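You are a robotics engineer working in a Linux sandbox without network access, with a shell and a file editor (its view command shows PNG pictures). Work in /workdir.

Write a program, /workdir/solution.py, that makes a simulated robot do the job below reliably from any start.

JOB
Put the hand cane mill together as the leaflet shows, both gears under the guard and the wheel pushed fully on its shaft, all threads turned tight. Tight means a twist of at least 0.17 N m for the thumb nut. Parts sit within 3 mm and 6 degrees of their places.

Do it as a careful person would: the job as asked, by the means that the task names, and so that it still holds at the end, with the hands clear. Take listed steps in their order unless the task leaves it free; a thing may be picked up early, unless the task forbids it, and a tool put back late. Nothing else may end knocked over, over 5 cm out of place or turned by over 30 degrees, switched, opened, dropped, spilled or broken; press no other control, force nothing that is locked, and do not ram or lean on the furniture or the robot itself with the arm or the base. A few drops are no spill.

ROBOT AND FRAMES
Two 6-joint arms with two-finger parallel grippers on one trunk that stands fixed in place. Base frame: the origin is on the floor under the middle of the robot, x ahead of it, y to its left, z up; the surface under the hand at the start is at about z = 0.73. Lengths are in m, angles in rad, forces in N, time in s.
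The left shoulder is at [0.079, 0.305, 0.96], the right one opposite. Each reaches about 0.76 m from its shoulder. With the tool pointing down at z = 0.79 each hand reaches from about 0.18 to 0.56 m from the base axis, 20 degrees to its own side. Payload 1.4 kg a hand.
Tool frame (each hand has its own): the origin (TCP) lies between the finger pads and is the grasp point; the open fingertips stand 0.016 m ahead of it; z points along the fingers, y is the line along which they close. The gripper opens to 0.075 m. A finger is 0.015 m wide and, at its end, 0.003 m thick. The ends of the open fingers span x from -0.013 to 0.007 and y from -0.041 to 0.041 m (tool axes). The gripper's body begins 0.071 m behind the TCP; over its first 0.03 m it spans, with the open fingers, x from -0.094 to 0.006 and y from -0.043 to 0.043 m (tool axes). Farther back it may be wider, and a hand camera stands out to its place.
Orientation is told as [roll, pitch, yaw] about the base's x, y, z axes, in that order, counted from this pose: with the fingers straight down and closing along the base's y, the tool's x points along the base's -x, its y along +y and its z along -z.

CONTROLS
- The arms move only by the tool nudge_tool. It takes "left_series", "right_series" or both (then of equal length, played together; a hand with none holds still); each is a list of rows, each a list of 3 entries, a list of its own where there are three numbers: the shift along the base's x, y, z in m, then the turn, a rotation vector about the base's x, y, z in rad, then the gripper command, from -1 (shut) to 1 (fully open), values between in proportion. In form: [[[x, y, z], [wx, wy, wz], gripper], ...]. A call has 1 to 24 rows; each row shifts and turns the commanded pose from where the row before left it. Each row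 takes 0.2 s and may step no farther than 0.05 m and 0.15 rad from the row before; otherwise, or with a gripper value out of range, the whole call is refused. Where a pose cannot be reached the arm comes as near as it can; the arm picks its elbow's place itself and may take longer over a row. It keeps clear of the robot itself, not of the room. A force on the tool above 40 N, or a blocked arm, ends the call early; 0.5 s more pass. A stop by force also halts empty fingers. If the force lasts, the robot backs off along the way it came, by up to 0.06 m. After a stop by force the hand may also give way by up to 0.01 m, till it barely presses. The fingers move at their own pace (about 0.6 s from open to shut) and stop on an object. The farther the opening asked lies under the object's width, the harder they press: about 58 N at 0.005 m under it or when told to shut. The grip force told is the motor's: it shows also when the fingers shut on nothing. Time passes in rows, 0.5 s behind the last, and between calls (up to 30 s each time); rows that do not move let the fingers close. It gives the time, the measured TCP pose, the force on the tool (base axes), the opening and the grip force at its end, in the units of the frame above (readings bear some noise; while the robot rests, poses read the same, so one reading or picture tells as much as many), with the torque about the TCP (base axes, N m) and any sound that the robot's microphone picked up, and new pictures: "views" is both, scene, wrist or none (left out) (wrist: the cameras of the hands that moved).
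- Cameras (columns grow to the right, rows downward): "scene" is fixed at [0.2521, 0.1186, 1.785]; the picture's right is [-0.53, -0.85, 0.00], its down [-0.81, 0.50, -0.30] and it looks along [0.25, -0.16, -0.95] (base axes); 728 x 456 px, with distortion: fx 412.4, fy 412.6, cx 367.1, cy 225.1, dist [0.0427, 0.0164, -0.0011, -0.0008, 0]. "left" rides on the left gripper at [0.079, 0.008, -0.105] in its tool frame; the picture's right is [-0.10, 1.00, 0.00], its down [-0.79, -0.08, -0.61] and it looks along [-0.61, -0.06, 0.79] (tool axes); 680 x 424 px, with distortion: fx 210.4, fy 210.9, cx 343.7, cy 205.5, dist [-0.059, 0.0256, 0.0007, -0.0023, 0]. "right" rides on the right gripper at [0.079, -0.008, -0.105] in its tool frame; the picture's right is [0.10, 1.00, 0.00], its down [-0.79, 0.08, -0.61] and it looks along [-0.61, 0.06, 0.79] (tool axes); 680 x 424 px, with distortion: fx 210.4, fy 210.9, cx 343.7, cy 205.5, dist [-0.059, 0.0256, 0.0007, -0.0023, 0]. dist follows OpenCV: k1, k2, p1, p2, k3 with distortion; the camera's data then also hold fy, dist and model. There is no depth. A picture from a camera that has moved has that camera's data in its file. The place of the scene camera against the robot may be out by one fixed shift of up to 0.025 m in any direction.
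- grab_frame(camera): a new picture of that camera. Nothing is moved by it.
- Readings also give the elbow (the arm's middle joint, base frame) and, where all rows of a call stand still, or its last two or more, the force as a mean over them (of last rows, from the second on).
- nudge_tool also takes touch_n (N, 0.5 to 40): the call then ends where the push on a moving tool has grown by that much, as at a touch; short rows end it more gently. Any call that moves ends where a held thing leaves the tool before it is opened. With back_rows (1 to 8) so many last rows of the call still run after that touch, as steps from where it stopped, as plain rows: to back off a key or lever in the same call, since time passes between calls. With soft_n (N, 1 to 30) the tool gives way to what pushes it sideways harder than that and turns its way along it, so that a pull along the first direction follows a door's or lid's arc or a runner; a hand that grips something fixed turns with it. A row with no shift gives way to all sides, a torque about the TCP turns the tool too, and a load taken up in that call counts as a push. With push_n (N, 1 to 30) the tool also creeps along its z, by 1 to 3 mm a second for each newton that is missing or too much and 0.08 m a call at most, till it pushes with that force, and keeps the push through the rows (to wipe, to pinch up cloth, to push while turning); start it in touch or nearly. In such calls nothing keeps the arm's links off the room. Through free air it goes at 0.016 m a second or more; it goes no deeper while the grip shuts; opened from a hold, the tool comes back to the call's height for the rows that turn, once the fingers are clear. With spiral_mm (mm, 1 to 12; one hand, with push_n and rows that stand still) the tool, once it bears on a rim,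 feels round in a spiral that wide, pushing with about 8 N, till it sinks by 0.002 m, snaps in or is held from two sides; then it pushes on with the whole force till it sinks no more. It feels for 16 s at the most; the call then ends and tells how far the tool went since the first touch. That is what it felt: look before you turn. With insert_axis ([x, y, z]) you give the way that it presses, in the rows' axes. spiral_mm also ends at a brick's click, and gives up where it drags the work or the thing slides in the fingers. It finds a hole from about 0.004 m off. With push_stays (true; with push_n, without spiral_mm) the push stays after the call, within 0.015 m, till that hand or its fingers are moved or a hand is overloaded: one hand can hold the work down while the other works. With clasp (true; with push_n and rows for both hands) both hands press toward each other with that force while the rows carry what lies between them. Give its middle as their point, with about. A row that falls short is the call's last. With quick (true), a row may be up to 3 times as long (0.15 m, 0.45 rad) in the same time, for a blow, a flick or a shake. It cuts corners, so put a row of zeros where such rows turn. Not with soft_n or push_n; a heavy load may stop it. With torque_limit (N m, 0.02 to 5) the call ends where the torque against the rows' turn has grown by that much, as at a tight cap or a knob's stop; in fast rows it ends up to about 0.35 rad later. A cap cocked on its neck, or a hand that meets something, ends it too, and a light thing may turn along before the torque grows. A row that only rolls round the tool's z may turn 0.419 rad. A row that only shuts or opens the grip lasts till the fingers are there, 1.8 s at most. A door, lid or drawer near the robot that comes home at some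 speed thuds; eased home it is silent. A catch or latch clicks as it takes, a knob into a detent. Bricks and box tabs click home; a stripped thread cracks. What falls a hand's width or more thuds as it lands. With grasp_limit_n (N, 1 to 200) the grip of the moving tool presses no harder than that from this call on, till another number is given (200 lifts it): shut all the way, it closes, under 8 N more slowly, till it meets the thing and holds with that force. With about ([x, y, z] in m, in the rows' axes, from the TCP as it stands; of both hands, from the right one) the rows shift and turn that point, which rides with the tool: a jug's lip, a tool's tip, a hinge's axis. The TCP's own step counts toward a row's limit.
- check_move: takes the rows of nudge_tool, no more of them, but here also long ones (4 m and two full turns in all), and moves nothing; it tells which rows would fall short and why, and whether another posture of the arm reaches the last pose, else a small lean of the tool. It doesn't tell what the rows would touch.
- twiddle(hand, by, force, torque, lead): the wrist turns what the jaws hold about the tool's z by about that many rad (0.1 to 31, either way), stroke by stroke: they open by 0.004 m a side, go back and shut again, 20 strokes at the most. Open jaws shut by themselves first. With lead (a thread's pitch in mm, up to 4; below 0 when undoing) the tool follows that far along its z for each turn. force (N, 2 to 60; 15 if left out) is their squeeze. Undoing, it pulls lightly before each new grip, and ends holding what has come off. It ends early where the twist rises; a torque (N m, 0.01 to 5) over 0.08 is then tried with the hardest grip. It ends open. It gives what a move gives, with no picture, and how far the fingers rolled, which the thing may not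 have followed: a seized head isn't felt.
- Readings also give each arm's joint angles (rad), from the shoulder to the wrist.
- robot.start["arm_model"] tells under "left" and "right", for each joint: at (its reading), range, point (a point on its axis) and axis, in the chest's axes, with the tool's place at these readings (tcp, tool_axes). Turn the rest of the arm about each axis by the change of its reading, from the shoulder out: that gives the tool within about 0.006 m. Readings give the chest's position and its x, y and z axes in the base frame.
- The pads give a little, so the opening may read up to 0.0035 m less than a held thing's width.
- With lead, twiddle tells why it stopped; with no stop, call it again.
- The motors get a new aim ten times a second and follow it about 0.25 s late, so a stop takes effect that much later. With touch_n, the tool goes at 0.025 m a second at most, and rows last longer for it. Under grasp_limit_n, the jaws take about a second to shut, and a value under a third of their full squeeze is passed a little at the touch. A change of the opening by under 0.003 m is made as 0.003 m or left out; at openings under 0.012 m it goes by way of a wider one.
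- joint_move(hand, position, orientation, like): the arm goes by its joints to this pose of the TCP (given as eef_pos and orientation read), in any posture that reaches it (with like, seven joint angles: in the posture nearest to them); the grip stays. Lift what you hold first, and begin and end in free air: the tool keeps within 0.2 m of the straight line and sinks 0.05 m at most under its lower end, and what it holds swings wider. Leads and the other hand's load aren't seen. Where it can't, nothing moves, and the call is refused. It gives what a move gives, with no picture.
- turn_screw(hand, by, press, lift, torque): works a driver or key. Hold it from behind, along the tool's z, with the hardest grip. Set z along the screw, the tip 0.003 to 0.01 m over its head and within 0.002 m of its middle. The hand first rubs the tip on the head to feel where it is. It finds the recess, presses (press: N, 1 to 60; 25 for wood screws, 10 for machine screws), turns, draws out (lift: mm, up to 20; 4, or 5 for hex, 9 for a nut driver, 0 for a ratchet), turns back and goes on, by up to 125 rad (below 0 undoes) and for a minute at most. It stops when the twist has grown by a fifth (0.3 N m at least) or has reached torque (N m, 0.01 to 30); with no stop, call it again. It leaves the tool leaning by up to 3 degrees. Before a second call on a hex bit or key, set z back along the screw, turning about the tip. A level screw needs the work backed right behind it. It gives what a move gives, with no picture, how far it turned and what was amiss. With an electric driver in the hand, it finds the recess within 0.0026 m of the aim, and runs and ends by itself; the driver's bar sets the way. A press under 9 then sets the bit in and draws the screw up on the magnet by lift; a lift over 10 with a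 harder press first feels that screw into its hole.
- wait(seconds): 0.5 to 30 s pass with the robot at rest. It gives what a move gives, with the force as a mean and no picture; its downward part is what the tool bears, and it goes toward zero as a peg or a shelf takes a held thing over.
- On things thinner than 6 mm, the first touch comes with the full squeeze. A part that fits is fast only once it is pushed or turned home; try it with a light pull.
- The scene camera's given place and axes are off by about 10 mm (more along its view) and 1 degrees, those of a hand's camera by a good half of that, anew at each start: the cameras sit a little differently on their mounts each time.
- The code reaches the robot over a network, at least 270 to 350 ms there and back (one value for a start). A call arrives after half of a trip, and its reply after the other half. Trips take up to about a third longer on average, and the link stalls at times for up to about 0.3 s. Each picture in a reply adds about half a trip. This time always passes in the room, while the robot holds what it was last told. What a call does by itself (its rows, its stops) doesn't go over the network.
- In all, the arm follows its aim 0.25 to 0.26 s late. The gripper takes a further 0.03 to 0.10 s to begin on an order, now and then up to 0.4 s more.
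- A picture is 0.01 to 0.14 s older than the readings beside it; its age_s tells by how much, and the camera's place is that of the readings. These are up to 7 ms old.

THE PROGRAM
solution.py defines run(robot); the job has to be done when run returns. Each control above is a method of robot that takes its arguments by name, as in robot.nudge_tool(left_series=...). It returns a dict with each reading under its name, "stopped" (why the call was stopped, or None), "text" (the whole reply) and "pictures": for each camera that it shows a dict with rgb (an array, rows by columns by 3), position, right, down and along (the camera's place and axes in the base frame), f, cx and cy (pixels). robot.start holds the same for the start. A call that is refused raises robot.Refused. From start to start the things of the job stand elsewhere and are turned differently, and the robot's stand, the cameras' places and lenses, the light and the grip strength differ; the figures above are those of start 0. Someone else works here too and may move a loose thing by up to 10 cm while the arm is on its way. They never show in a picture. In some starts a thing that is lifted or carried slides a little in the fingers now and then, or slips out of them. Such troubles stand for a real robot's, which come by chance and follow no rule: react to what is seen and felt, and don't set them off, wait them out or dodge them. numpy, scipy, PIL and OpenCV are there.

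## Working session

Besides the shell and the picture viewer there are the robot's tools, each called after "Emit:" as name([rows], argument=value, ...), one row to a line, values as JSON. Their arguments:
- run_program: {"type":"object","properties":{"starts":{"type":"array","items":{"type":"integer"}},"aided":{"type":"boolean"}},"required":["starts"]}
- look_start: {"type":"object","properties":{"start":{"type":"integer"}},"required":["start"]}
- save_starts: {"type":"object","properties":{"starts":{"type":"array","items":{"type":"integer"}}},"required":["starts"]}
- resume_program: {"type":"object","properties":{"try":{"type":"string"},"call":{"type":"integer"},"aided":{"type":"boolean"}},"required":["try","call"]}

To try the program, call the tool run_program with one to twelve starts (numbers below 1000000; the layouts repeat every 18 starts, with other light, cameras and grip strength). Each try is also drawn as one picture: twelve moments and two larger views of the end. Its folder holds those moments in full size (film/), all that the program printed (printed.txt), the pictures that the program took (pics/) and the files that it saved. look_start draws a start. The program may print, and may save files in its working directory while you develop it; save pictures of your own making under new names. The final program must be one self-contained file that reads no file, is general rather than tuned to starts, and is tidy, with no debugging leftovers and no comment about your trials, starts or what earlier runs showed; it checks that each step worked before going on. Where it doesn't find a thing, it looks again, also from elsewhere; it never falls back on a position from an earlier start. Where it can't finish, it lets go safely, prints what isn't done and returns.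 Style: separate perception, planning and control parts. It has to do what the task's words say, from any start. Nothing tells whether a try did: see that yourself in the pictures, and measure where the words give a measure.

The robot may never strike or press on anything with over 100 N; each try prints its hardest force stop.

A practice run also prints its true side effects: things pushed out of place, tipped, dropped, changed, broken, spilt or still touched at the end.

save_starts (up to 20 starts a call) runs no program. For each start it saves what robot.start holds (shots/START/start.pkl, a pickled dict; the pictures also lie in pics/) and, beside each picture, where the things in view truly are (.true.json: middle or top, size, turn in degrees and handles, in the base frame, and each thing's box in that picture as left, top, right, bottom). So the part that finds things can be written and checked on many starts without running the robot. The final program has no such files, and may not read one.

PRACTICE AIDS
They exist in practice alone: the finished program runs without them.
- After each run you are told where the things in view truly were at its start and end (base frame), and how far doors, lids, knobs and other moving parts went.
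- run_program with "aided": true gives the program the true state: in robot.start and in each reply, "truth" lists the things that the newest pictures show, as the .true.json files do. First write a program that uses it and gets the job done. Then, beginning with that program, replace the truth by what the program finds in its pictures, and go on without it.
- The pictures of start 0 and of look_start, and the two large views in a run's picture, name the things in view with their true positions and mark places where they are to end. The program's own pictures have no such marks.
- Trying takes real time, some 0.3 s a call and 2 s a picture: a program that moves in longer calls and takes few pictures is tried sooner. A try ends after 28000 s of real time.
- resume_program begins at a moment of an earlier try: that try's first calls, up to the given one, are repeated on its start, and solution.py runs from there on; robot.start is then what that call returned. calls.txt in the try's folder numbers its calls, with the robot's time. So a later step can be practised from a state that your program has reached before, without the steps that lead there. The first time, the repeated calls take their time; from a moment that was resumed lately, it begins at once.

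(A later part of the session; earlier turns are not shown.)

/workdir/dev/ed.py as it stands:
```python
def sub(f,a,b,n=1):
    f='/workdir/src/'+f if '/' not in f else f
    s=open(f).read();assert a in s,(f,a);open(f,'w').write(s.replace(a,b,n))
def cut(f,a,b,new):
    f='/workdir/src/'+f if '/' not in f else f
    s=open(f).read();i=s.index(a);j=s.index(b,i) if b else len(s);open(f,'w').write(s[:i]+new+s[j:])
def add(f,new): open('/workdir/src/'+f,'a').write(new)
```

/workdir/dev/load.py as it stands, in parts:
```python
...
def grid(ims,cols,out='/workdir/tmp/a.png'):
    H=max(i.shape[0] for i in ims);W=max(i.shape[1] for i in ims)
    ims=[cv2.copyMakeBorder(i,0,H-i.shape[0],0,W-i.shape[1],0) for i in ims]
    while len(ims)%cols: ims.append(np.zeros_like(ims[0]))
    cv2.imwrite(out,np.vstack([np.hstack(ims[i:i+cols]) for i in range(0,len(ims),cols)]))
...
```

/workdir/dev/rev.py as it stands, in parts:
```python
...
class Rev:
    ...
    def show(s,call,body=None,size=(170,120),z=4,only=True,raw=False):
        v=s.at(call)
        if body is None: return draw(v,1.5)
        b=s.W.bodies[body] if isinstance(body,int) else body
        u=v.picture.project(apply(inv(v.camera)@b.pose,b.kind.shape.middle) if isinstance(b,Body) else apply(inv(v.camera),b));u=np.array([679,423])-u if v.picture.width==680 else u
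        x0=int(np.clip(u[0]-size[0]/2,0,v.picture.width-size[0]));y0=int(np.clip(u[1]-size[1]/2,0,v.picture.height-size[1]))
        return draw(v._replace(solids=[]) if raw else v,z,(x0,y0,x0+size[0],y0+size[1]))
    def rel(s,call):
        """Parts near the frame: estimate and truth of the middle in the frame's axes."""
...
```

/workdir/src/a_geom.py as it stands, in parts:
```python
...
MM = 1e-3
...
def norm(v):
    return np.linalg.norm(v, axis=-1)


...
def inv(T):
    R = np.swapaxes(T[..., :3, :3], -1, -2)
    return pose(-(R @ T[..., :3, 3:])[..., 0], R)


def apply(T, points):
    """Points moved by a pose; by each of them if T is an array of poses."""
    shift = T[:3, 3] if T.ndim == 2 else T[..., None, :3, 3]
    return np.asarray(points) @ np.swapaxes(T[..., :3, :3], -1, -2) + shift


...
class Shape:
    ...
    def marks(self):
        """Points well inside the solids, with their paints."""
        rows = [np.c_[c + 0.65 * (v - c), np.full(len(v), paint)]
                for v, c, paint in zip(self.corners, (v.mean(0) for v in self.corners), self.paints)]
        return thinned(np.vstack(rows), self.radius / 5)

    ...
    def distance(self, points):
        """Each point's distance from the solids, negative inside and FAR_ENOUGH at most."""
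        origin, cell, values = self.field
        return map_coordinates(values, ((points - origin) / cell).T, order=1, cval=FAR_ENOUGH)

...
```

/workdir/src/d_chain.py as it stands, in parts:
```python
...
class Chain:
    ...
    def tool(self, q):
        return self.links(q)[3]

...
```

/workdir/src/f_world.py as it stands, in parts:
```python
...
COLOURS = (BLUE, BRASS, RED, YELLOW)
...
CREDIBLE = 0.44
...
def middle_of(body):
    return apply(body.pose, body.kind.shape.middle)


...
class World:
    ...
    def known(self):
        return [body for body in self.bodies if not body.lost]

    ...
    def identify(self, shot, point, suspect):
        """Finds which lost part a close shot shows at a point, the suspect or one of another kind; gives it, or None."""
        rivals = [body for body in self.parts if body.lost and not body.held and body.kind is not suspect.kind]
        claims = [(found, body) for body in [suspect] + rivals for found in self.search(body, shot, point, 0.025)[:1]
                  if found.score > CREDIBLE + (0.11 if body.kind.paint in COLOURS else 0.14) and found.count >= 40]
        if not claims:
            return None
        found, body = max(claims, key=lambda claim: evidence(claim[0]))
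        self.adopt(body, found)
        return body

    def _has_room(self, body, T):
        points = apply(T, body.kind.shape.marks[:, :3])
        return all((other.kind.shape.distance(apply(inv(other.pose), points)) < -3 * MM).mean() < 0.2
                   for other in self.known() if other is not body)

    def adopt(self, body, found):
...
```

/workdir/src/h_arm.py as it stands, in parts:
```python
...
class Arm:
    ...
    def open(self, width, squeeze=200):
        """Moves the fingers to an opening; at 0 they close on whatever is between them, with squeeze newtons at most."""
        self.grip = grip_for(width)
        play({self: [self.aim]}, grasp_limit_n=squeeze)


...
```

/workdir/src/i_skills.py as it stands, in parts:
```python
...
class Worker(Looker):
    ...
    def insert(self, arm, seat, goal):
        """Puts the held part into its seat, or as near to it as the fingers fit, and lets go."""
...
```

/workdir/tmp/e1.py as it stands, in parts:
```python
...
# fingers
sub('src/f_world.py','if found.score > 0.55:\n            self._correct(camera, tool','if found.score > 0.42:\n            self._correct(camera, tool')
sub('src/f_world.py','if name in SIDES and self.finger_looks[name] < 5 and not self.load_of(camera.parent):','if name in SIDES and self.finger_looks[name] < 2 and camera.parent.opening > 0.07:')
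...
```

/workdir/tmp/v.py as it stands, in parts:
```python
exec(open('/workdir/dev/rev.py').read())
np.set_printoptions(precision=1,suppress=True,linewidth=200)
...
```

```bash
cd /workdir; python - <<'E'
import sys;sys.path.insert(0,'/workdir/dev')
from ed import *
sub('f_world.py','''                  if found.score > CREDIBLE + (0.11 if body.kind.paint in COLOURS else 0.14) and found.count >= 40]''',
'''                  if found.score > CREDIBLE + (0.11 if body.kind.paint in COLOURS else 0.14) + 0.01 * max(40 - found.count, 0)]''')
sub('f_world.py','''        points = apply(T, body.kind.shape.marks[:, :3])
        return all((other.kind.shape.distance(apply(inv(other.pose), points)) < -3 * MM).mean() < 0.2
                   for other in self.known() if other is not body)
''','''        points, middle = apply(T, body.kind.shape.marks[:, :3]), apply(T, body.kind.shape.middle)
        return all((other.kind.shape.distance(apply(inv(other.pose), points)) < -3 * MM).mean() < 0.2
                   and (other.kind is not body.kind or norm(middle_of(other) - middle) > 10 * MM)
                   for other in self.known() if other is not body)
''')
E
cat > dev/L.sh <<'E'
#!/bin/bash
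# L.sh RUN from to [exclude]
sed -E 's/(lef|rig)[0-9]:[0-9\/]+ //g; s/ +/ /g; s/\[ /[/g' /workdir/runs/$1/log.txt | awk -v a=$2 -v b=$3 '$1>=a && $1<=b' | grep -v MOVED | grep -Ev "${4:-zzzz}" | cut -c1-${W:-170}
E
chmod +x dev/L.sh; dev/L.sh 031_start60 120 330 " > | look |close_on|withdraw|get_free" | head -70
```

```text
120 TRUTH F[0.347, -0.047]-41.0
120 CHECKPOINT 0 call 120 t 266 cpu 44
120 install juice pan
120 fetch juice_pan8 juice pan 
120 route LL 6.6
120 pick juice_pan8 left w2 g[-41.3 -35.5 19.9] z[0 59 -81] to [330. 170. 730.] 
138 deliver left juice pan 
138 set_down left 
145 let_go left
149 fetch juice_pan8 juice pan 
149 route L 1.3
149 pick juice_pan8 left w2 g[0.6 -48.6 21. ] z[-10 0 -99] seat 
165 deliver left juice pan 
165 insert left juice pan 
171 _thread left [0. 105. 24.] [0. 92. 12.]
177 _thread left [0. 92. 12.] [0. 45. 11.]
190 let_go left frame0 [0. 0. 1000.]
193 finish juice_pan8 juice pan
193 examine juice_pan8 juice pan
194 OFF [2.4 35.1 4.7] 3.1
194 push juice_pan8 0.0351 [2.4 84.1 33.3] [-0. -1000. -0.] [1000. 0. 0.] 
217 examine juice_pan8 juice pan
218 inspect [349.2 -49.9 758. ] 0.08 
222 OFF [2.4 -0.7 2.1] 1.8
222 push juice_pan8 0.001701 [2.4 -49.7 30.7] [0. 1000. 0.] [1000. 0. 0.] 
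240 examine juice_pan8 juice pan
241 inspect [349.5 -48.3 757.4] 0.08 
245 OFF [2.6 1.4 1.4] 0.5
245 push juice_pan8 0.001392 [2.6 50.4 30. ] [-0. -1000. -0.] [1000. 0. 0.] 
263 examine juice_pan8 juice pan
264 inspect [347.2 -50.2 756.4] 0.08 
267 OFF [2.3 -1.5 0.8] 1.1
267 push juice_pan8 0.00145 [2.3 -50.5 29.4] [0. 1000. 0.] [1000. 0. 0.] 
284 examine juice_pan8 juice pan
285 inspect [348.9 -48.3 757.3] 0.08 
289 OFF [2.1 1.3 1.3] 0.5
289 = False
289 fetch juice_pan8 juice pan 
289 route inf
289 route inf
289 TROUBLE fetch there is no way to bring the juice pan to its seat
289 recover 
289 locate juice_pan8
289 search juice_pan8 [348.8 -48.3 750. ] 0.33
289 -> fit 0.72/181[349. -46.3 755.3] fit 0.71/189[348.2 -48.8 757.6] fit 0.38/208[520.6 -285.5 764.1]
289 inspect [349. -46.3 755.3] 0.16
291 search juice_pan8 [349. -46.3 755.3] 0.12
291 -> fit 0.74/179[348.1 -49.6 757.8] fit 0.74/176[348. -49.6 757.8] fit 0.42/203[282.7 -64.3 761.5]
291 adopt juice_pan8 fit 0.74/179
291 inspect [348.1 -49.6 757.8] 0.0975 
295 search juice_pan8 [349.9 -47.9 758.7] 0.025
295 -> fit 0.68/194[350. -47.5 759.2] fit 0.67/195[349.8 -48.1 758.1] fit 0.39/169[337. -62.5 757.6]
295 adopt juice_pan8 fit 0.68/194
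295 finish juice_pan8 juice pan
295 examine juice_pan8 juice pan
296 inspect [350.1 -47.4 759.7] 0.08 
300 OFF [0.9 0.4 0.7] 4.3
300 push juice_pan8 0.0003544 [0.9 49.4 29.3] [-0. -1000. -0.] [1000. 0. 0.] 
316 examine juice_pan8 juice pan
317 inspect [346.7 -50.1 757. ] 0.08 
320 OFF [2. -1.5 1.1] 0.6
320 push juice_pan8 0.001517 [2. -50.5 29.7] [0. 1000. 0.] [1000. 0. 0.] 
```

```bash
cd /workdir; sed -n 300,520p src/i_skills.py
```

```text
        start = shifted(way[-1], height * Z) @ inv(body.local)
        try:
            arm.glide([start])
            arm.settle(start, Z, 1.2 * MM)
            arm.advance(start, -Z, 2 * height + 2 * MM, 3.5 * MM, 2.2 * MM)
        finally:
            body.lost |= arm.blocked
        self.let_go(arm)
        body.loosen(scatter(1.5, 2))
        if not credible(self.look(arm.side, {body: [scatter(3, 4)] + nudges(body)}).get(body, NO_FIT)):
            body.lost = True

    def insert(self, arm, seat, goal):
        """Puts the held part into its seat, or as near to it as the fingers fit, and lets go."""
        body, frame, lead = arm.load, self.world.frame, np.array(seat.lead) * MM

        def tool_at(offset):
            return frame.pose @ shifted(goal.rest, offset) @ inv(body.local)

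        arm.travel(tool_at(lead[0]))
        self.watch(arm)
        if frame.lost:
            raise Trouble('the frame is not where it was')
        arm.settle(tool_at(lead[0]), Z, 1.2 * MM)
        trail, back = [arm.tool.pose], frame.pose[:3, :3] @ unit(lead[-1]) if seat.depth else Z
        try:
            for corner, onward in zip(lead, lead[1:]):
                self._thread(arm, tool_at, corner, onward)
                trail.append(arm.tool.pose)
            if seat.depth:
                self._enter(arm, seat, goal, tool_at)
            else:
                arm.settle(tool_at(lead[-1]), Z, 1.0 * MM, tries=2)
                arm.glide([tool_at(goal.release)], pace=0.008)
            self.look(arm.side, {body: slips(body)})
        except Trouble:
            if arm.back_out(back, (trail[-1] - arm.tool.pose)[:3, 3] @ back):
                arm.glide(trail[::-1])
                raise
        self.let_go(arm, frame, back)
        drop = (goal.rest - body.local)[2, 3] * goal.release.any()
        body.reset(frame, shifted(body.local, drop * Z), scatter(0.6, 1))
        frame.loosen(scatter((0.3, 0.3, 0), (0, 0, 0.1)))

    def _thread(self, arm, tool_at, corner, onward):
        """Brings the held part from one corner of its way in to the next, trying beside the line if it catches."""
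        ahead, length = self.world.frame.pose[:3, :3] @ unit(onward - corner), norm(onward - corner)
        for aside in np.array([0, 1.5, -1.5])[:, None] * MM * unit(np.cross(onward - corner, Z)):
            arm.settle(tool_at(corner + aside), -ahead, 0.8 * MM, tries=3)
            self.watch(arm)
            if arm.advance(tool_at(corner + aside), ahead, length, 10 * MM, 6 * MM) > length - 7 * MM:
                return
            arm.glide([tool_at(corner)], pace=0.008)
        raise Trouble(f'the {arm.load.kind.name} catches on its way in')

    def _enter(self, arm, seat, goal, tool_at):
        """Gets the held part into the mouth of its seat and down it, trying beside the aim where it stands on the rim.

        After some misses, a jam or a slip, the other hand's camera helps from the side.
        """
        body, frame, out = arm.load, self.world.frame, unit(np.array(seat.lead[-1], float))
        back, across = frame.pose[:3, :3] @ out, aligning(Z, out)[:, :2]
        heights = body.kind.shape.vertices @ (out @ goal.rest[:3, :3])
        nose = body.kind.shape.vertices[heights < heights.min() + 0.1 * MM].mean(0)
        grid = np.array(list(itertools.product(np.arange(-3.4, 3.5, 0.2), repeat=2))) * MM
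        hover, used, jams = (seat.depth + 2.5) * MM * out, [], 0
        for attempt in range(15):
            body.unsure |= attempt in (2, 7)
            if body.unsure or attempt == 0:
                chance = np.exp(-0.5 * (norm(grid) / ((0.8 + attempt / 15) * MM)) ** 2)
            aside = across @ grid[chance.argmax()]
            for _ in range(4 if attempt % 3 == 0 or body.unsure else 2):
                arm.settle(tool_at(hover + aside), back, 0.5 * MM, apply(body.local, nose))
                self.watch(arm)
                if body.unsure:
                    self._glance(body, (nose + body.kind.shape.middle) / 2, used)
                if arm.miss(tool_at(hover + aside), apply(body.local, nose)) < 0.7 * MM:
                    break
            start = tool_at(hover + aside)
            if arm.advance(start, -back, 9 * MM, 4.5 * MM, 3.5 * MM) < 6 * MM:
                tried = (apply(inv(frame.pose) @ body.pose, nose) - apply(goal.rest, nose)) @ across
                chance *= 1 - 0.9 * np.exp(-0.5 * (norm(grid - tried) / (0.55 * MM)) ** 2)
            elif self._slide_home(arm, shifted(start, -9 * MM * back), back, (seat.depth - seat.proud - 6.5) * MM, goal.release):
                return
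            else:
                body.unsure, jams = True, jams + 1
                if not arm.back_out(back, (start - arm.tool.pose)[:3, 3] @ back):
                    return
            arm.glide([shifted(start, 2 * MM * back)], pace=0.005)
            if jams > 2:
                break
        raise Trouble(f'the {body.kind.name} does not go into its seat')

    def _glance(self, body, point, used):
        """Adds a look with the free hand's camera, from a new side, to the holding hand's last look at its part."""
        own, point = self.shot, apply(body.pose, point)
        try:
            used.append(self.inspect(point, 0.09, used[-2:] + [unit(point - own.camera[:3, 3])])[1])
            self.world.triangulate(body, [own, self.shot])
        except Trouble as trouble:
            print(f'No look from the side: {trouble}.')
        body.unsure = False
        self.use(None)

    @staticmethod
    def _slide_home(arm, start, back, depth, release):
        """Goes down a seat to where the part is let go, or else till it touches. Tells whether it got there."""
        distance, gone = depth - norm(release), 0.0
        if distance > 4 * MM:
            gone = arm.advance(start, -back, distance - 2 * MM, 7 * MM, 4 * MM)
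        if gone > distance - 9 * MM:
            rest = max(distance - gone, 0) + (0.1 if release.any() else 7) * MM
            gone += arm.advance(shifted(start, -gone * back), -back, rest, 3.5 * MM, 2.5 * MM)
        return gone > distance - 4 * MM

    def push(self, body, distance, point, direction, across, openings):
        """Pushes a part in the frame along with the fingertips, watching it go. All is told in the frame's axes.

        Where no hand has room for the whole way, it pushes only some of it.
        """
        world, frame, R = self.world, self.world.frame, self.world.frame.pose[:3, :3]
        for way in (distance, distance / 2, distance / 4):
            target, run_up = shifted(body.local, way * direction), way + 6 * MM
            arm, T, opening = pushing_pose(
                self.arms, free_space(world, skip=[body]), body.kind.shape, frame.pose @ target,
                apply(frame.pose, point + way * direction), R @ direction, R @ across, openings, run_up)
            if arm:
                break
        else:
            raise Trouble(f'no hand can push the {body.kind.name}')
        self.use(arm)
        arm.open(opening)
        start = shifted(inv(frame.pose) @ T, -run_up * direction)
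        out = way_out(arm.chain, free_space(world, arm.tool), frame.pose @ start, [opening])[1]
        arm.travel(shifted(frame.pose @ start, out))
        arm.settle(shifted(frame.pose @ start, out), unit(out), 2 * MM)
        for share in (0.4, 0.0):
            self.look(arm.side)
            arm.glide([shifted(frame.pose @ start, share * out)])
        arm.settle(frame.pose @ start, unit(out), 0.7 * MM)
        if arm.pressing:
            arm.blocked = True
            raise Trouble(f'the hand meets something beside the {body.kind.name}')
        start, gone = arm.tool.pose, 5 * MM
        for _ in range(14):
            left = (apply(target, body.kind.shape.middle) - apply(body.local, body.kind.shape.middle)) @ direction
            if left < 0.5 * MM or arm.lag() @ R @ direction > 6 * MM:
                break
            step = min(0.6 * left + 0.4 * MM, 10 * MM)
            gone += step
            arm.glide([shifted(start, gone * R @ direction)], pace=0.005)
            body.reset(frame, shifted(body.local, step * direction), scatter(1.5, 1.5))
            self.look(arm.side, {body: [scatter(4, 4)]})
        arm.trim = np.zeros(6)
        T = shifted(arm.tool.pose, -5 * MM * R @ direction)
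        arm.glide([T, shifted(T, way_out(arm.chain, free_space(world, arm.tool), T, [opening])[1])])

    def tighten(self, body, seat):
        """Screws a nut that stands on its stud down, stroke by stroke. Tells whether the thread has taken it.

        At first the fingers hold it so lightly that they slip before the thread is harmed. The last turns go by feel.
        """
        frame = self.world.frame
        arm, R = twisting_pose(self.arms, apply(frame.pose @ body.local, KNOB))

        def height():
            return (body.local - seat.pose)[2, 3]

        def rolled(angles):
            sunk = (STROKE[0] - np.array(angles))[:, None] / (2 * np.pi) * THREAD_PITCH * Z
            return pose(apply(frame.pose @ seat.pose, KNOB + height() * Z) + PAD - sunk, turns(Z, np.array(angles)) @ R)

        self.use(arm)
        arm.open(0.04)
        arm.travel(hovering(arm.chain, rolled(STROKE)[0]))
        arm.settle(hovering(arm.chain, rolled(STROKE)[0]), Z, 2.5 * MM)
        tight = False
        for _ in range(22):
            if not credible(self.look(arm.side, {body: [scatter((0.1, 0.1, 2), 0.1)]}).get(body, NO_FIT)):
                body.lost = True
                break
            arm.glide(rolled(STROKE[:1]))
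            arm.settle(rolled(STROKE)[0], Z, 1.2 * MM, tries=2)
            try:
                if height() < 3 * MM:
                    tight = self._twist_by_feel(arm, rolled)
                else:
                    arm.open(0, squeeze=14)
                    arm.glide(rolled(STROKE), pace=0.02)
            finally:
                arm.open(0.04)
            if tight:
                break
            arm.glide(rolled(STROKE[::-1]), pace=0.02)
            body.reset(frame, shifted(seat.pose, max(height() - THREAD_PITCH / 2, 0) * Z), scatter((0.1, 0.1, 0.8), 0.1))
        arm.glide([hovering(arm.chain, arm.tool.pose)])
        if not tight and (body.lost or height() < 3.5 * MM):
            raise Trouble('the thumb nut has not turned tight')
        return tight

    @staticmethod
    def _twist_by_feel(arm, rolled):
        """Makes a stroke with the full grip, in steps that shorten as the twist grows. Tells whether it has grown enough."""
        arm.open(0)
        angle, twists = STROKE[0], [0.0, 0.0]
        while angle > STROKE[-1] and sorted(twists)[-2] < NUT_TORQUE:
            loose = len(twists) > 3 and max(twists[-2:]) < NUT_TORQUE / 2
            angle = max(angle - (0.3 if loose else 0.1), STROKE[-1])
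            arm.glide(rolled([angle]), pace=0.02)
            twists.append(arm.reply[arm.side + '_torque'][2])
        arm.relax()
        return sorted(twists)[-2] >= NUT_TORQUE
```

```bash
cd /workdir; dev/L.sh 031_start60 320 420 " > | look |close_on|withdraw|get_free" | head -20; python - <<'E'
exec(open('/workdir/dev/rev.py').read())
np.set_printoptions(precision=1,suppress=True,linewidth=200)
R=Rev('031_start60')
for c in (194,217,222,236,238,240,245,259,261,263,267,284,289,300,320,345): R.rel(c)
E
grep -h " OFF " runs/03[01]*/log.txt | wc -l; for d in runs/03[01]*; do echo $d $(grep -c "push juice" $d/log.txt); done | tr '\n' ';'
```

```text
320 OFF [2. -1.5 1.1] 0.6
320 push juice_pan8 0.001517 [2. -50.5 29.7] [0. 1000. 0.] [1000. 0. 0.] 
339 examine juice_pan8 juice pan
340 inspect [348.6 -48.2 757.6] 0.08 
344 OFF [1.9 1.3 1.5] 0.6
344 push juice_pan8 0.00126 [1.9 50.3 30.1] [-0. -1000. -0.] [1000. 0. 0.] 
359 examine juice_pan8 juice pan
360 OFF [1.7 -1.1 1. ] 0.7
360 = True
360 TRUTH jui[1 -2 26]t0 F[0.347, -0.047]-41.0
360 CHECKPOINT 1 call 360 t 616 cpu 94
360 install half bearing
360 fetch half_bearing11 half bearing 
360 route R 2.1
360 pick half_bearing11 right w23 g[0. -13.5 10.8] z[0 74 -67] seat 
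374 deliver right half bearing 
374 insert right half bearing 
378 _enter right half bearing 
413 let_go right frame0 [5.7 1.1 1000. ]
416 finish half_bearing11 half bearing
194 juice pan 8 est [ 2.4 35.1 30.3] z [-0.  -0.1  1. ] yaw 179.6 | true [ 1.8 36.  31. ] yaw 180.0 tilt 5
216 juice pan 8 est [ 2.3 -0.6 27.8] z [-0. -0.  1.] yaw 179.5 | true [ 2.2  0.6 26. ] yaw 180.0 tilt 0
222 juice pan 8 est [ 2.4 -0.7 27.7] z [-0. -0.  1.] yaw 179.7 | true [ 2.8 -0.2 26. ] yaw 180.0 tilt 0
232 juice pan 8 est [ 2.4 -0.7 27.5] z [-0. -0.  1.] yaw 179.8 | true [ 2.8 -0.2 26. ] yaw 180.0 tilt 0
232 juice pan 8 est [ 2.4 -0.7 27.5] z [-0. -0.  1.] yaw 179.8 | true [ 2.8 -0.2 26. ] yaw 180.0 tilt 0
239 juice pan 8 est [ 2.7  1.4 27.1] z [ 0. -0.  1.] yaw -179.8 | true [ 2.3  2.  26. ] yaw 180.0 tilt 0
245 juice pan 8 est [ 2.6  1.4 27. ] z [ 0. -0.  1.] yaw -179.9 | true [ 2.3  2.  26. ] yaw 180.0 tilt 0
255 juice pan 8 est [ 2.6  1.4 26.9] z [ 0. -0.  1.] yaw -180.0 | true [ 2.3  2.  26. ] yaw 180.0 tilt 0
255 juice pan 8 est [ 2.6  1.4 26.9] z [ 0. -0.  1.] yaw -180.0 | true [ 2.3  2.  26. ] yaw 180.0 tilt 0
262 juice pan 8 est [ 2.1 -1.3 26.5] z [0. 0. 1.] yaw 179.7 | true [ 2.1 -0.9 26. ] yaw 180.0 tilt 0
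267 juice pan 8 est [ 2.3 -1.5 26.4] z [0. 0. 1.] yaw 179.7 | true [ 2.1 -0.9 26. ] yaw 180.0 tilt 0
283 juice pan 8 est [ 2.3  1.2 27. ] z [ 0. -0.  1.] yaw 179.8 | true [ 2.3  2.  26. ] yaw 180.0 tilt 0
289 juice pan 8 est [ 2.1  1.3 26.9] z [ 0. -0.  1.] yaw 179.7 | true [ 2.3  2.  26. ] yaw 180.0 tilt 0
300 juice pan 8 est [ 0.9  0.4 26.3] z [ 0.  -0.1  1. ] yaw 178.9 | true [ 2.3  2.  26. ] yaw 180.0 tilt 0
320 juice pan 8 est [ 2.  -1.5 26.7] z [-0. -0.  1.] yaw 179.8 | true [ 1.3 -1.5 26. ] yaw 180.0 tilt 0
344 juice pan 8 est [ 1.9  1.3 27.1] z [ 0. -0.  1.] yaw 180.0 | true [ 2.3  2.  26. ] yaw 180.0 tilt 0
312
runs/030_start38 1;runs/030_start39 2;runs/030_start41 1;runs/030_start42 0;runs/030_start43 1;runs/030_start50 2;runs/030_start51 2;runs/030_start54 1;runs/030_start55 1;runs/031_start41 1;runs/031_start42 0;runs/031_start43 1;runs/031_start51 2;runs/031_start56 2;runs/031_start58 1;runs/031_start60 7;runs/031_start63 1;runs/031_start65 1;
```

```bash
cd /workdir; python - <<'E'
import sys;sys.path.insert(0,'/workdir/dev')
from ed import *
sub('i_skills.py','''        start, gone = arm.tool.pose, 5 * MM
''','''        start, gone = arm.tool.pose, min(2 * MM + way / 3, 5 * MM)
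''')
E
dev/L.sh 031_start60 1255 1290 "zzz" | head -60
```

```text
1255 > r 1 p [374.4 -361.6 837.7] lag [-1.2 -0. 0.7] [-0.4 -0.1 0. ] F [-0.5 0.8 -0.7] w 75.0 tz -0.01
1256 > r 11 p [315.8 -427.6 868.2] lag [-0.6 -2.4 -3.7] [-0.2 0.9 -0.2] F [-1.1 2.1 0.9] w 75.0 tz 0.04
1257 look right fra0:59/226 han17:68/55 gea9:59/110 lon15:62/76 dou12:51/41 jui8:57/36 hal13:44/41 sho7:66/29 hal11:32/23 top16:69/112 thu14:54/64
1257 search feed_chute10 [354.5 -361.8 743.3] 0.12
1257 -> fit 0.69/128[354. -361.9 743. ] fit 0.58/132[352.2 -362.1 744.1] fit 0.50/132[350.3 -379. 743.2]
1257 adopt feed_chute10 fit 0.69/128
1257 inspect [354. -361.9 743. ] 0.0917 
1258 > r 10 p [372.5 -366.9 834.5] lag [-2.1 -1.1 -1.4] [-0.2 1. -0.4] F [-0.9 0.2 0.8] w 75.0 tz 0.03
1259 look right fee10:74/128 han17:68/246
1259 search feed_chute10 [353. -363.7 742.9] 0.025
1259 -> fit 0.75/125[352.9 -363.7 742.9] fit 0.74/124[351.8 -363.7 743. ] fit 0.63/139[349.1 -381.9 742.4]
1259 adopt feed_chute10 fit 0.75/125
1259 fetch feed_chute10 feed chute 
1259 route RRR 10.4
1259 pick feed_chute10 right w18 g[-18.5 -16. 69.2] z[74 67 0] to [469.1 -223.1 734.3] 
1259 close_on feed_chute10 right w18 g[-18.5 -16. 69.2] z[74 67 0] to [469.1 -223.1 734.3]
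1260 > r 1 p [373.2 -366.4 834.5] lag [-1.8 -1.4 -1.2] [-0.1 0.9 -0.5] F [1.5 -0.1 0.3] w 38.1 tz 0.00
1261 > r 12 p [360.2 -413.7 803.2] lag [-0.8 0. -2.2] [0.6 0.2 -0. ] F [1.6 -1.2 -0.6] w 38.1 tz 0.02
1262 look right han17:64/274 *fee10:74/155
1263 > r 8 p [359.7 -415.4 802. ] lag [-0. 0.7 -3.2] [0.6 -0. 0.1] F [0.3 -0.1 0.2] w 38.1 tz 0.01
1264 > r 5 p [360.8 -415.2 798.4] lag [-1.1 0.4 0.4] [-0.2 0.1 -0. ] F [-0.2 0.3 0.8] w 38.1 tz -0.01
1265 > r 5 p [365.3 -403.3 783.7] lag [0.6 -0.5 -0.3] [0. 0.2 0.1] F [0.4 -1.1 -0.7] w 38.1 tz -0.02
1266 look right han17:65/263 *fee10:73/162
1267 > r 5 p [370.9 -393.3 769.5] lag [1.1 -0.5 -1.6] [0.1 -0.2 0. ] F [-2.1 0. 5. ] w 38.1 tz 0.00
1268 look right han17:63/270 *fee10:76/162
1269 > r 5 p [371.7 -394.1 771.3] lag [1.4 1.4 -6.3] [-0.7 -0.7 0.5] F [-1.6 -7. 14.8] w 37.8 tz 0.15
1270 > r 7 p [362.1 -413.7 797.5] lag [-1.4 -1.4 0.9] [-0.8 0.4 0.5] F [0.4 0.5 -0.8] w 38.1 tz -0.02
1270 TROUBLE close_on the right arm has not got where it was sent
1270 TROUBLE pick the right arm has not got where it was sent
1270 TROUBLE fetch the right arm has not got where it was sent
1270 recover 
1270 get_free
1271 > r 2 p [361.7 -412.2 799.2] lag [0.4 -1.5 -1.7] [0.2 0.2 -0. ] F [0.6 -1.5 -1.4] w 38.1 tz 0.02
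1272 > r 5 p [362.4 -411.9 807.1] lag [-0.7 -0.3 -2. ] [0.3 0.3 -0. ] F [-0.3 -0.7 -1.9] w 38.1 tz 0.03
1273 > r 3 p [362.3 -411.4 811.8] lag [-0.6 -0.8 -0.9] [0.3 0.2 -0.1] F [-0.1 -0.3 -0.1] w 38.1 tz 0.02
1274 > r 3 p [362. -411. 816.9] lag [-0.3 -1.2 -0.2] [0.4 0.3 -0.1] F [0.8 -2.1 -0.7] w 38.1 tz 0.00
1275 > r 3 p [362.6 -411.7 822.4] lag [-0.9 -0.5 0.1] [0.3 0.2 -0.1] F [2. -0.9 -1. ] w 38.1 tz -0.02
1276 > r 3 p [362.9 -411.2 828.3] lag [-1.2 -1. 0.1] [0.3 0.2 -0.1] F [-0.5 -0.3 -0.9] w 38.1 tz -0.02
1277 > r 3 p [362.2 -411.5 834.5] lag [-0.5 -0.7 -0.3] [0.2 0.1 0.1] F [0. 0.3 -1.5] w 38.1 tz 0.01
1278 look right fee10:73/125 han17:68/227
1278 fetch feed_chute10 feed chute 
1278 route RRR 12.1
1278 pick feed_chute10 right w18 g[-18.9 -15.5 69.2] z[81 59 0] to [469.1 -223.1 734.3] 
1278 close_on feed_chute10 right w18 g[-18.9 -15.5 69.2] z[81 59 0] to [469.1 -223.1 734.3]
1279 > r 1 p [362.5 -411.5 835.2] lag [-0.8 -0.3 -0.8] [0.2 0.2 0.1] F [0.1 -1.1 -0.6] w 38.1 tz 0.00
1280 > r 3 p [363.8 -414.5 798.6] lag [-3. -2. -3.5] [0.1 0.7 0.1] F [-0.7 -0.7 0.7] w 38.1 tz 0.02
1281 > r 2 p [361.1 -416.4 795. ] lag [-0.2 -0.1 0.1] [-0. 0.2 0.3] F [-0.2 2.2 1.1] w 38.1 tz 0.01
1282 look right han17:65/271 *fee10:72/148
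1283 > r 5 p [365.5 -405.7 779. ] lag [1.3 1.2 1.2] [0.3 -0. -0.1] F [-0.3 -0.4 0.2] w 38.1 tz -0.02
1284 look right han17:65/284 *fee10:79/141
1285 > r 5 p [371. -394.8 765.7] lag [1.4 1.1 1. ] [0.7 -0.7 -0.3] F [-0.4 1.3 0.9] w 38.1 tz 0.02
1286 look right han17:65/313 *fee10:80/151
1287 > r 5 p [370.8 -392.3 765.5] lag [2.1 -0.3 -0. ] [-0.1 -0.2 -0. ] F [0.2 -1.7 1.3] w 38.1 tz 0.05
1288 > r 5 p [372.6 -394. 766.8] lag [0.3 1.4 -1.3] [-0.1 -0.2 0.1] F [0.2 -0.2 1.1] w 38.1 tz 0.01
1289 > r 5 p [373.6 -391.7 765.4] lag [-0.7 -0.9 0.1] [-0.2 0.1 0. ] F [-0.3 -1.4 2.1] w 38.1 tz 0.06
1290 > r 1 p [374.1 -391.2 765.6] lag [-0.8 -0.9 -0.2] [-0.4 -0.2 -0. ] F [-0.1 0.2 2.1] w 17.3 tz 0.04
```

```bash
cd /workdir; W=150 dev/L.sh 031_start43 160 300 "zzz" | grep -Ev " look | > " | head -40;  W=150 dev/L.sh 031_start43 228 262 "zzz"
```

```text
162 examine juice_pan8 juice pan
163 OFF [-2.3 0.6 -0. ] 1.9
163 = True
163 TRUTH jui[-2 1 26]t0 F[0.346, 0.088]-42.0
163 CHECKPOINT 1 call 163 t 307 cpu 50
163 install half bearing
163 get_free
163 fetch half_bearing11 half bearing 
163 route R 2.1
163 pick half_bearing11 right w23 g[0. -13.5 10.8] z[0 74 -67] seat 
164 close_on half_bearing11 right w23 g[0. -13.5 10.8] z[0 74 -67] seat
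178 get_free
178 deliver right half bearing 
178 insert right half bearing 
183 _enter right half bearing 
222 _glance half_bearing11 [0. 0. -5.9] 
222 inspect [386.9 52.1 874.7] 0.09 
225 triangulate [0.2 0.1 -0.1 -2.6 -0. -1.7]
254 _glance half_bearing11 [0. 0. -5.9] 
254 inspect [387.7 52.2 876.4] 0.09 
257 triangulate [-0. -0.5 0.2 0.6 -0.1 0.9]
284 TROUBLE _enter the half bearing does not go into its seat
290 TROUBLE insert the half bearing does not go into its seat
290 TROUBLE deliver the half bearing does not go into its seat
290 recover 
290 get_free
290 deliver right half bearing 
290 set_down right 
299 let_go right
300 withdraw right [0. 0. 1000.]
228 > r 5 p [377. 43. 895.1] lag [0.2 -1. -1.8] [-0.2 -0. 0.3] F [0.1 0.6 -0.6] w 22.3 tz 0.01
229 > r 5 p [377.1 41.8 892.6] lag [0.1 0.2 0.7] [0.2 0. -0. ] F [0.5 0.1 0.1] w 22.3 tz -0.05
230 > r 5 p [378.2 41.5 890.9] lag [-1. 0.5 2.5] [0.3 0. 0.1] F [0.5 -0.7 -0.1] w 22.3 tz -0.05
231 look right fra0:66/306 jui8:68/168 gea9:66/84 sho7:65/52 fee10:57/55 dou4:52/56 *hal11:65/60
232 > r 5 p [376.5 42. 893.8] lag [0.5 0.1 -0.4] [-0.2 0.2 -0.1] F [0.4 -0.3 -0.4] w 22.3 tz -0.04
233 > r 5 p [375.9 42.2 894.3] lag [1.1 -0.1 -0.9] [-0.2 0. -0.4] F [-0.2 -0.1 0.6] w 22.3 tz -0.01
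234 > r 5 p [375.8 42.8 894.2] lag [1.2 -0.7 -0.7] [0.1 -0.2 -0.5] F [1.7 -0.5 -0.5] w 22.3 tz -0.02
235 > r 5 p [378.1 41.4 892.7] lag [-1.1 0.7 0.8] [-0.2 0.3 0.1] F [-0.2 0.2 -0.7] w 22.3 tz 0.00
236 look right fra0:64/311 jui8:75/150 gea9:67/85 sho7:67/54 fee10:57/57 dou4:55/56 hal5:36/20 *hal11:61/60
237 > r 5 p [376.9 42.9 893.9] lag [0.1 -0.8 -0.5] [0. 0.2 -0.2] F [0.6 0.6 0.7] w 22.3 tz 0.00
238 > r 5 p [376.9 42.3 893.4] lag [0.1 -0.2 -0. ] [0.1 0.2 -0.1] F [-1.9 -1.7 -0.6] w 22.3 tz 0.04
239 look right fra0:68/300 jui8:72/148 gea9:63/86 sho7:71/52 fee10:56/57 dou4:54/56 hal5:43/20 *hal11:64/62
240 > r 2 p [377.4 42.8 889.2] lag [-0.5 -0.8 -0.4] [0.2 -0.1 0.3] F [0.2 0.3 -0.5] w 22.3 tz 0.00
241 > r 2 p [377.1 42.5 885.2] lag [-0.2 -0.5 -1. ] [0.2 -0.1 0.3] F [-2.6 -3.3 3.4] w 22.3 tz 0.00
242 > r 3 p [377.8 41.7 883.4] lag [-1.1 -0. -5.9] [-0.1 0.1 0.5] F [-11.7 -11.1 14.9] w 22.3 tz -0.18
243 > r 2 p [377. 41.9 883.1] lag [-1.4 -1.3 -5.6] [-0.3 0.1 0.6] F [-8.3 -9.7 13. ] w 22.3 tz -0.15
244 > r 2 p [376.5 42.4 883.1] lag [-1.9 -2.8 -5.6] [-0.5 0.1 0.6] F [-5. -7.7 9.4] w 22.3 tz -0.15
245 > r 2 p [376.8 41.2 883.1] lag [-2.9 -2.8 -5.6] [-0.8 0.3 0.7] F [-5.7 -6.7 8.7] w 22.3 tz -0.17
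246 > r 2 p [378. 40.8 884.5] lag [-1.2 0.4 -1.4] [-0.2 0.1 0.4] F [-1.7 -0.4 -1.3] w 22.3 tz -0.12
247 > r 3 p [378.5 40.6 890.3] lag [-0.5 0.1 -0.7] [0. -0.2 -0.1] F [0.5 0.3 -2.4] w 22.3 tz 0.02
248 > r 3 p [377.8 40.7 894.8] lag [0.2 0.1 -0.1] [0. -0.2 -0.1] F [0.8 0.8 -2.7] w 22.3 tz 0.00
249 > r 2 p [377.3 41.4 896.4] lag [-0.4 0.6 -1.1] [-0.1 -0.1 0.2] F [-1. -1.5 -3. ] w 22.3 tz -0.05
250 > r 5 p [376.8 40.8 894.5] lag [0.1 1.2 -1.2] [0.1 -0.3 0.2] F [-0.1 -0.4 -0.2] w 22.3 tz 0.00
251 > r 5 p [376.5 41.3 894.2] lag [0.5 0.7 -0.9] [0.2 0.1 -0.1] F [-0.8 0.8 -0.1] w 22.3 tz -0.03
252 > r 5 p [376.9 42. 893.9] lag [0.1 -0. -0.6] [0. 0.2 -0.1] F [0.4 0.8 -0.5] w 22.3 tz -0.01
253 > r 5 p [377.2 42.1 894.1] lag [-0.2 -0.1 -0.8] [-0.1 0.3 -0.1] F [-0.5 -0.3 -0.1] w 22.3 tz 0.00
254 look right fra0:62/311 jui8:75/147 gea9:61/83 sho7:64/53 fee10:55/55 dou4:54/55 hal5:40/20 *hal11:58/60U
254 _glance half_bearing11 [0. 0. -5.9] 
254 inspect [387.7 52.2 876.4] 0.09 
256 > l 25 p [392.7 102.3 951.4] lag [3.5 -1.8 0.5] [-0.3 -0.3 -0.5] F [-1.2 0.2 0.6] w 74.9 tz 0.03
257 look left fra0:67/387 jui8:72/228 lon15:66/72 hal11:57/98U han17:73/259 top16:74/121 dou12:66/40
257 triangulate [-0. -0.5 0.2 0.6 -0.1 0.9]
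259 > l 25 p [277.7 433.2 967.6] lag [0.7 -1.7 0.7] [-0.2 0.6 0.4] F [1.4 0. -0.1] w 74.9 tz 0.00
260 > r 5 p [376.7 43.4 893.4] lag [0.3 -0.5 -0.2] [-0.2 -0.1 -0.2] F [0.6 -0.6 0.4] w 22.3 tz 0.01
261 > r 5 p [376.7 42.7 893. ] lag [0.3 0.2 0.2] [0.1 -0.2 -0. ] F [0.4 0. 0.2] w 22.3 tz 0.03
262 > r 5 p [376.8 43.2 892.6] lag [0.3 -0.3 0.6] [0. -0.1 -0.1] F [0.1 -0.2 0.2] w 22.3 tz 0.02
```

```bash
cd /workdir; python - <<'E'
exec(open('/workdir/dev/rev.py').read())
np.set_printoptions(precision=1,suppress=True,linewidth=200)
R=Rev('031_start43')
for c in (182,200,225,239,257,275): R.rel(c)
grid([R.show(225,11,size=(130,100),z=4),R.show(239,11,size=(130,100),z=4),R.show(257,11,size=(130,100),z=4),R.show(257,11,size=(130,100),z=4,raw=True)],2)
E
dev/L.sh 031_start43 299 420 " > | look |close_on|withdraw|get_free" | head -20
```

```text
180 half bearing 3 est [ 39.  139.7  11.9] z [-0.  0.  1.] yaw 159.9 | true [ 37.8 140.3  12. ] yaw -20.0 tilt 0
180 juice pan 8 est [-2.2  0.5 25.8] z [0. 0. 1.] yaw 179.5 | true [-2.1  0.8 26. ] yaw 180.0 tilt 0
180 half bearing 11 est [ 55.8  -2.4 173.1] z [-0.  0.  1.] yaw -0.7 | true [ 55.2  -0.1 174. ] yaw 0.0 tilt 1
197 half bearing 3 est [ 38.9 139.7  11.9] z [-0.  0.  1.] yaw 159.9 | true [ 37.8 140.3  12. ] yaw -20.0 tilt 0
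197 juice pan 8 est [-2.1  0.6 26.4] z [0. 0. 1.] yaw 179.6 | true [-2.1  0.8 26. ] yaw 180.0 tilt 0
197 half bearing 11 est [ 53.7  -0.9 149.2] z [0. 0. 1.] yaw -0.2 | true [ 53.1   0.8 150. ] yaw 0.0 tilt 1
225 half bearing 3 est [ 38.7 139.8  11.9] z [-0.  0.  1.] yaw 160.0 | true [ 37.8 140.3  12. ] yaw -20.0 tilt 0
225 juice pan 8 est [-2.   0.4 26.6] z [0. 0. 1.] yaw 179.6 | true [-1.4  0.1 26. ] yaw 180.0 tilt 0
225 half bearing 11 est [ 53.8  -0.3 150. ] z [-0.  0.  1.] yaw -0.6 | true [ 53.1   0.8 151. ] yaw 0.0 tilt 2
239 half bearing 3 est [ 38.6 139.8  11.9] z [-0.  0.  1.] yaw 160.0 | true [ 37.8 140.3  12. ] yaw -20.0 tilt 0
239 juice pan 8 est [-2.   0.3 26.6] z [0. 0. 1.] yaw 179.7 | true [-1.4  0.1 26. ] yaw 180.0 tilt 0
239 half bearing 11 est [ 53.6   0.2 151.6] z [-0.  0.  1.] yaw -0.0 | true [ 53.1   0.8 153. ] yaw 3.0 tilt 5
257 half bearing 3 est [ 38.5 139.9  12. ] z [-0.  0.  1.] yaw 160.1 | true [ 37.8 140.3  12. ] yaw -20.0 tilt 0
257 juice pan 8 est [-2.1  0.4 26.6] z [0. 0. 1.] yaw 179.7 | true [-1.4  0.1 26. ] yaw 180.0 tilt 0
257 half bearing 11 est [ 53.5  -0.6 151.6] z [-0. -0.  1.] yaw 0.7 | true [ 53.8   0.  152. ] yaw 3.0 tilt 5
274 half bearing 3 est [ 38.4 139.8  12. ] z [-0.  0.  1.] yaw 160.1 | true [ 37.8 140.3  12. ] yaw -20.0 tilt 0
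274 juice pan 8 est [-2.1  0.3 26.6] z [0. 0. 1.] yaw 179.7 | true [-1.4  0.1 26. ] yaw 180.0 tilt 0
274 half bearing 11 est [ 53.2   1.4 151.6] z [-0.  0.  1.] yaw -0.1 | true [ 53.2   2.2 153. ] yaw 1.0 tilt 5
299 let_go right
303 fetch half_bearing11 half bearing 
303 route R 3.5
303 pick half_bearing11 right w23 g[0. -13.5 10.8] z[0 74 -67] seat 
317 deliver right half bearing 
317 insert right half bearing 
323 _enter right half bearing 
358 let_go right frame0 [3.6 -5. 1000. ]
361 finish half_bearing11 half bearing
361 examine half_bearing11 half bearing
362 inspect [385.4 51.7 784. ] 0.08 
366 OFF [-0.1 -0.4 0. ] 0.1
366 = True
366 TRUTH jui[-2 -1 26]t0 hal[53 -1 54]t0 F[0.347, 0.088]-42.0
366 CHECKPOINT 2 call 366 t 616 cpu 69
366 install half bearing
366 fetch half_bearing3 half bearing 
366 route L 2.7
366 pick half_bearing3 left w23 g[-0. 0. 12.8] z[0 0 -100] seat 
383 deliver left half bearing 
```

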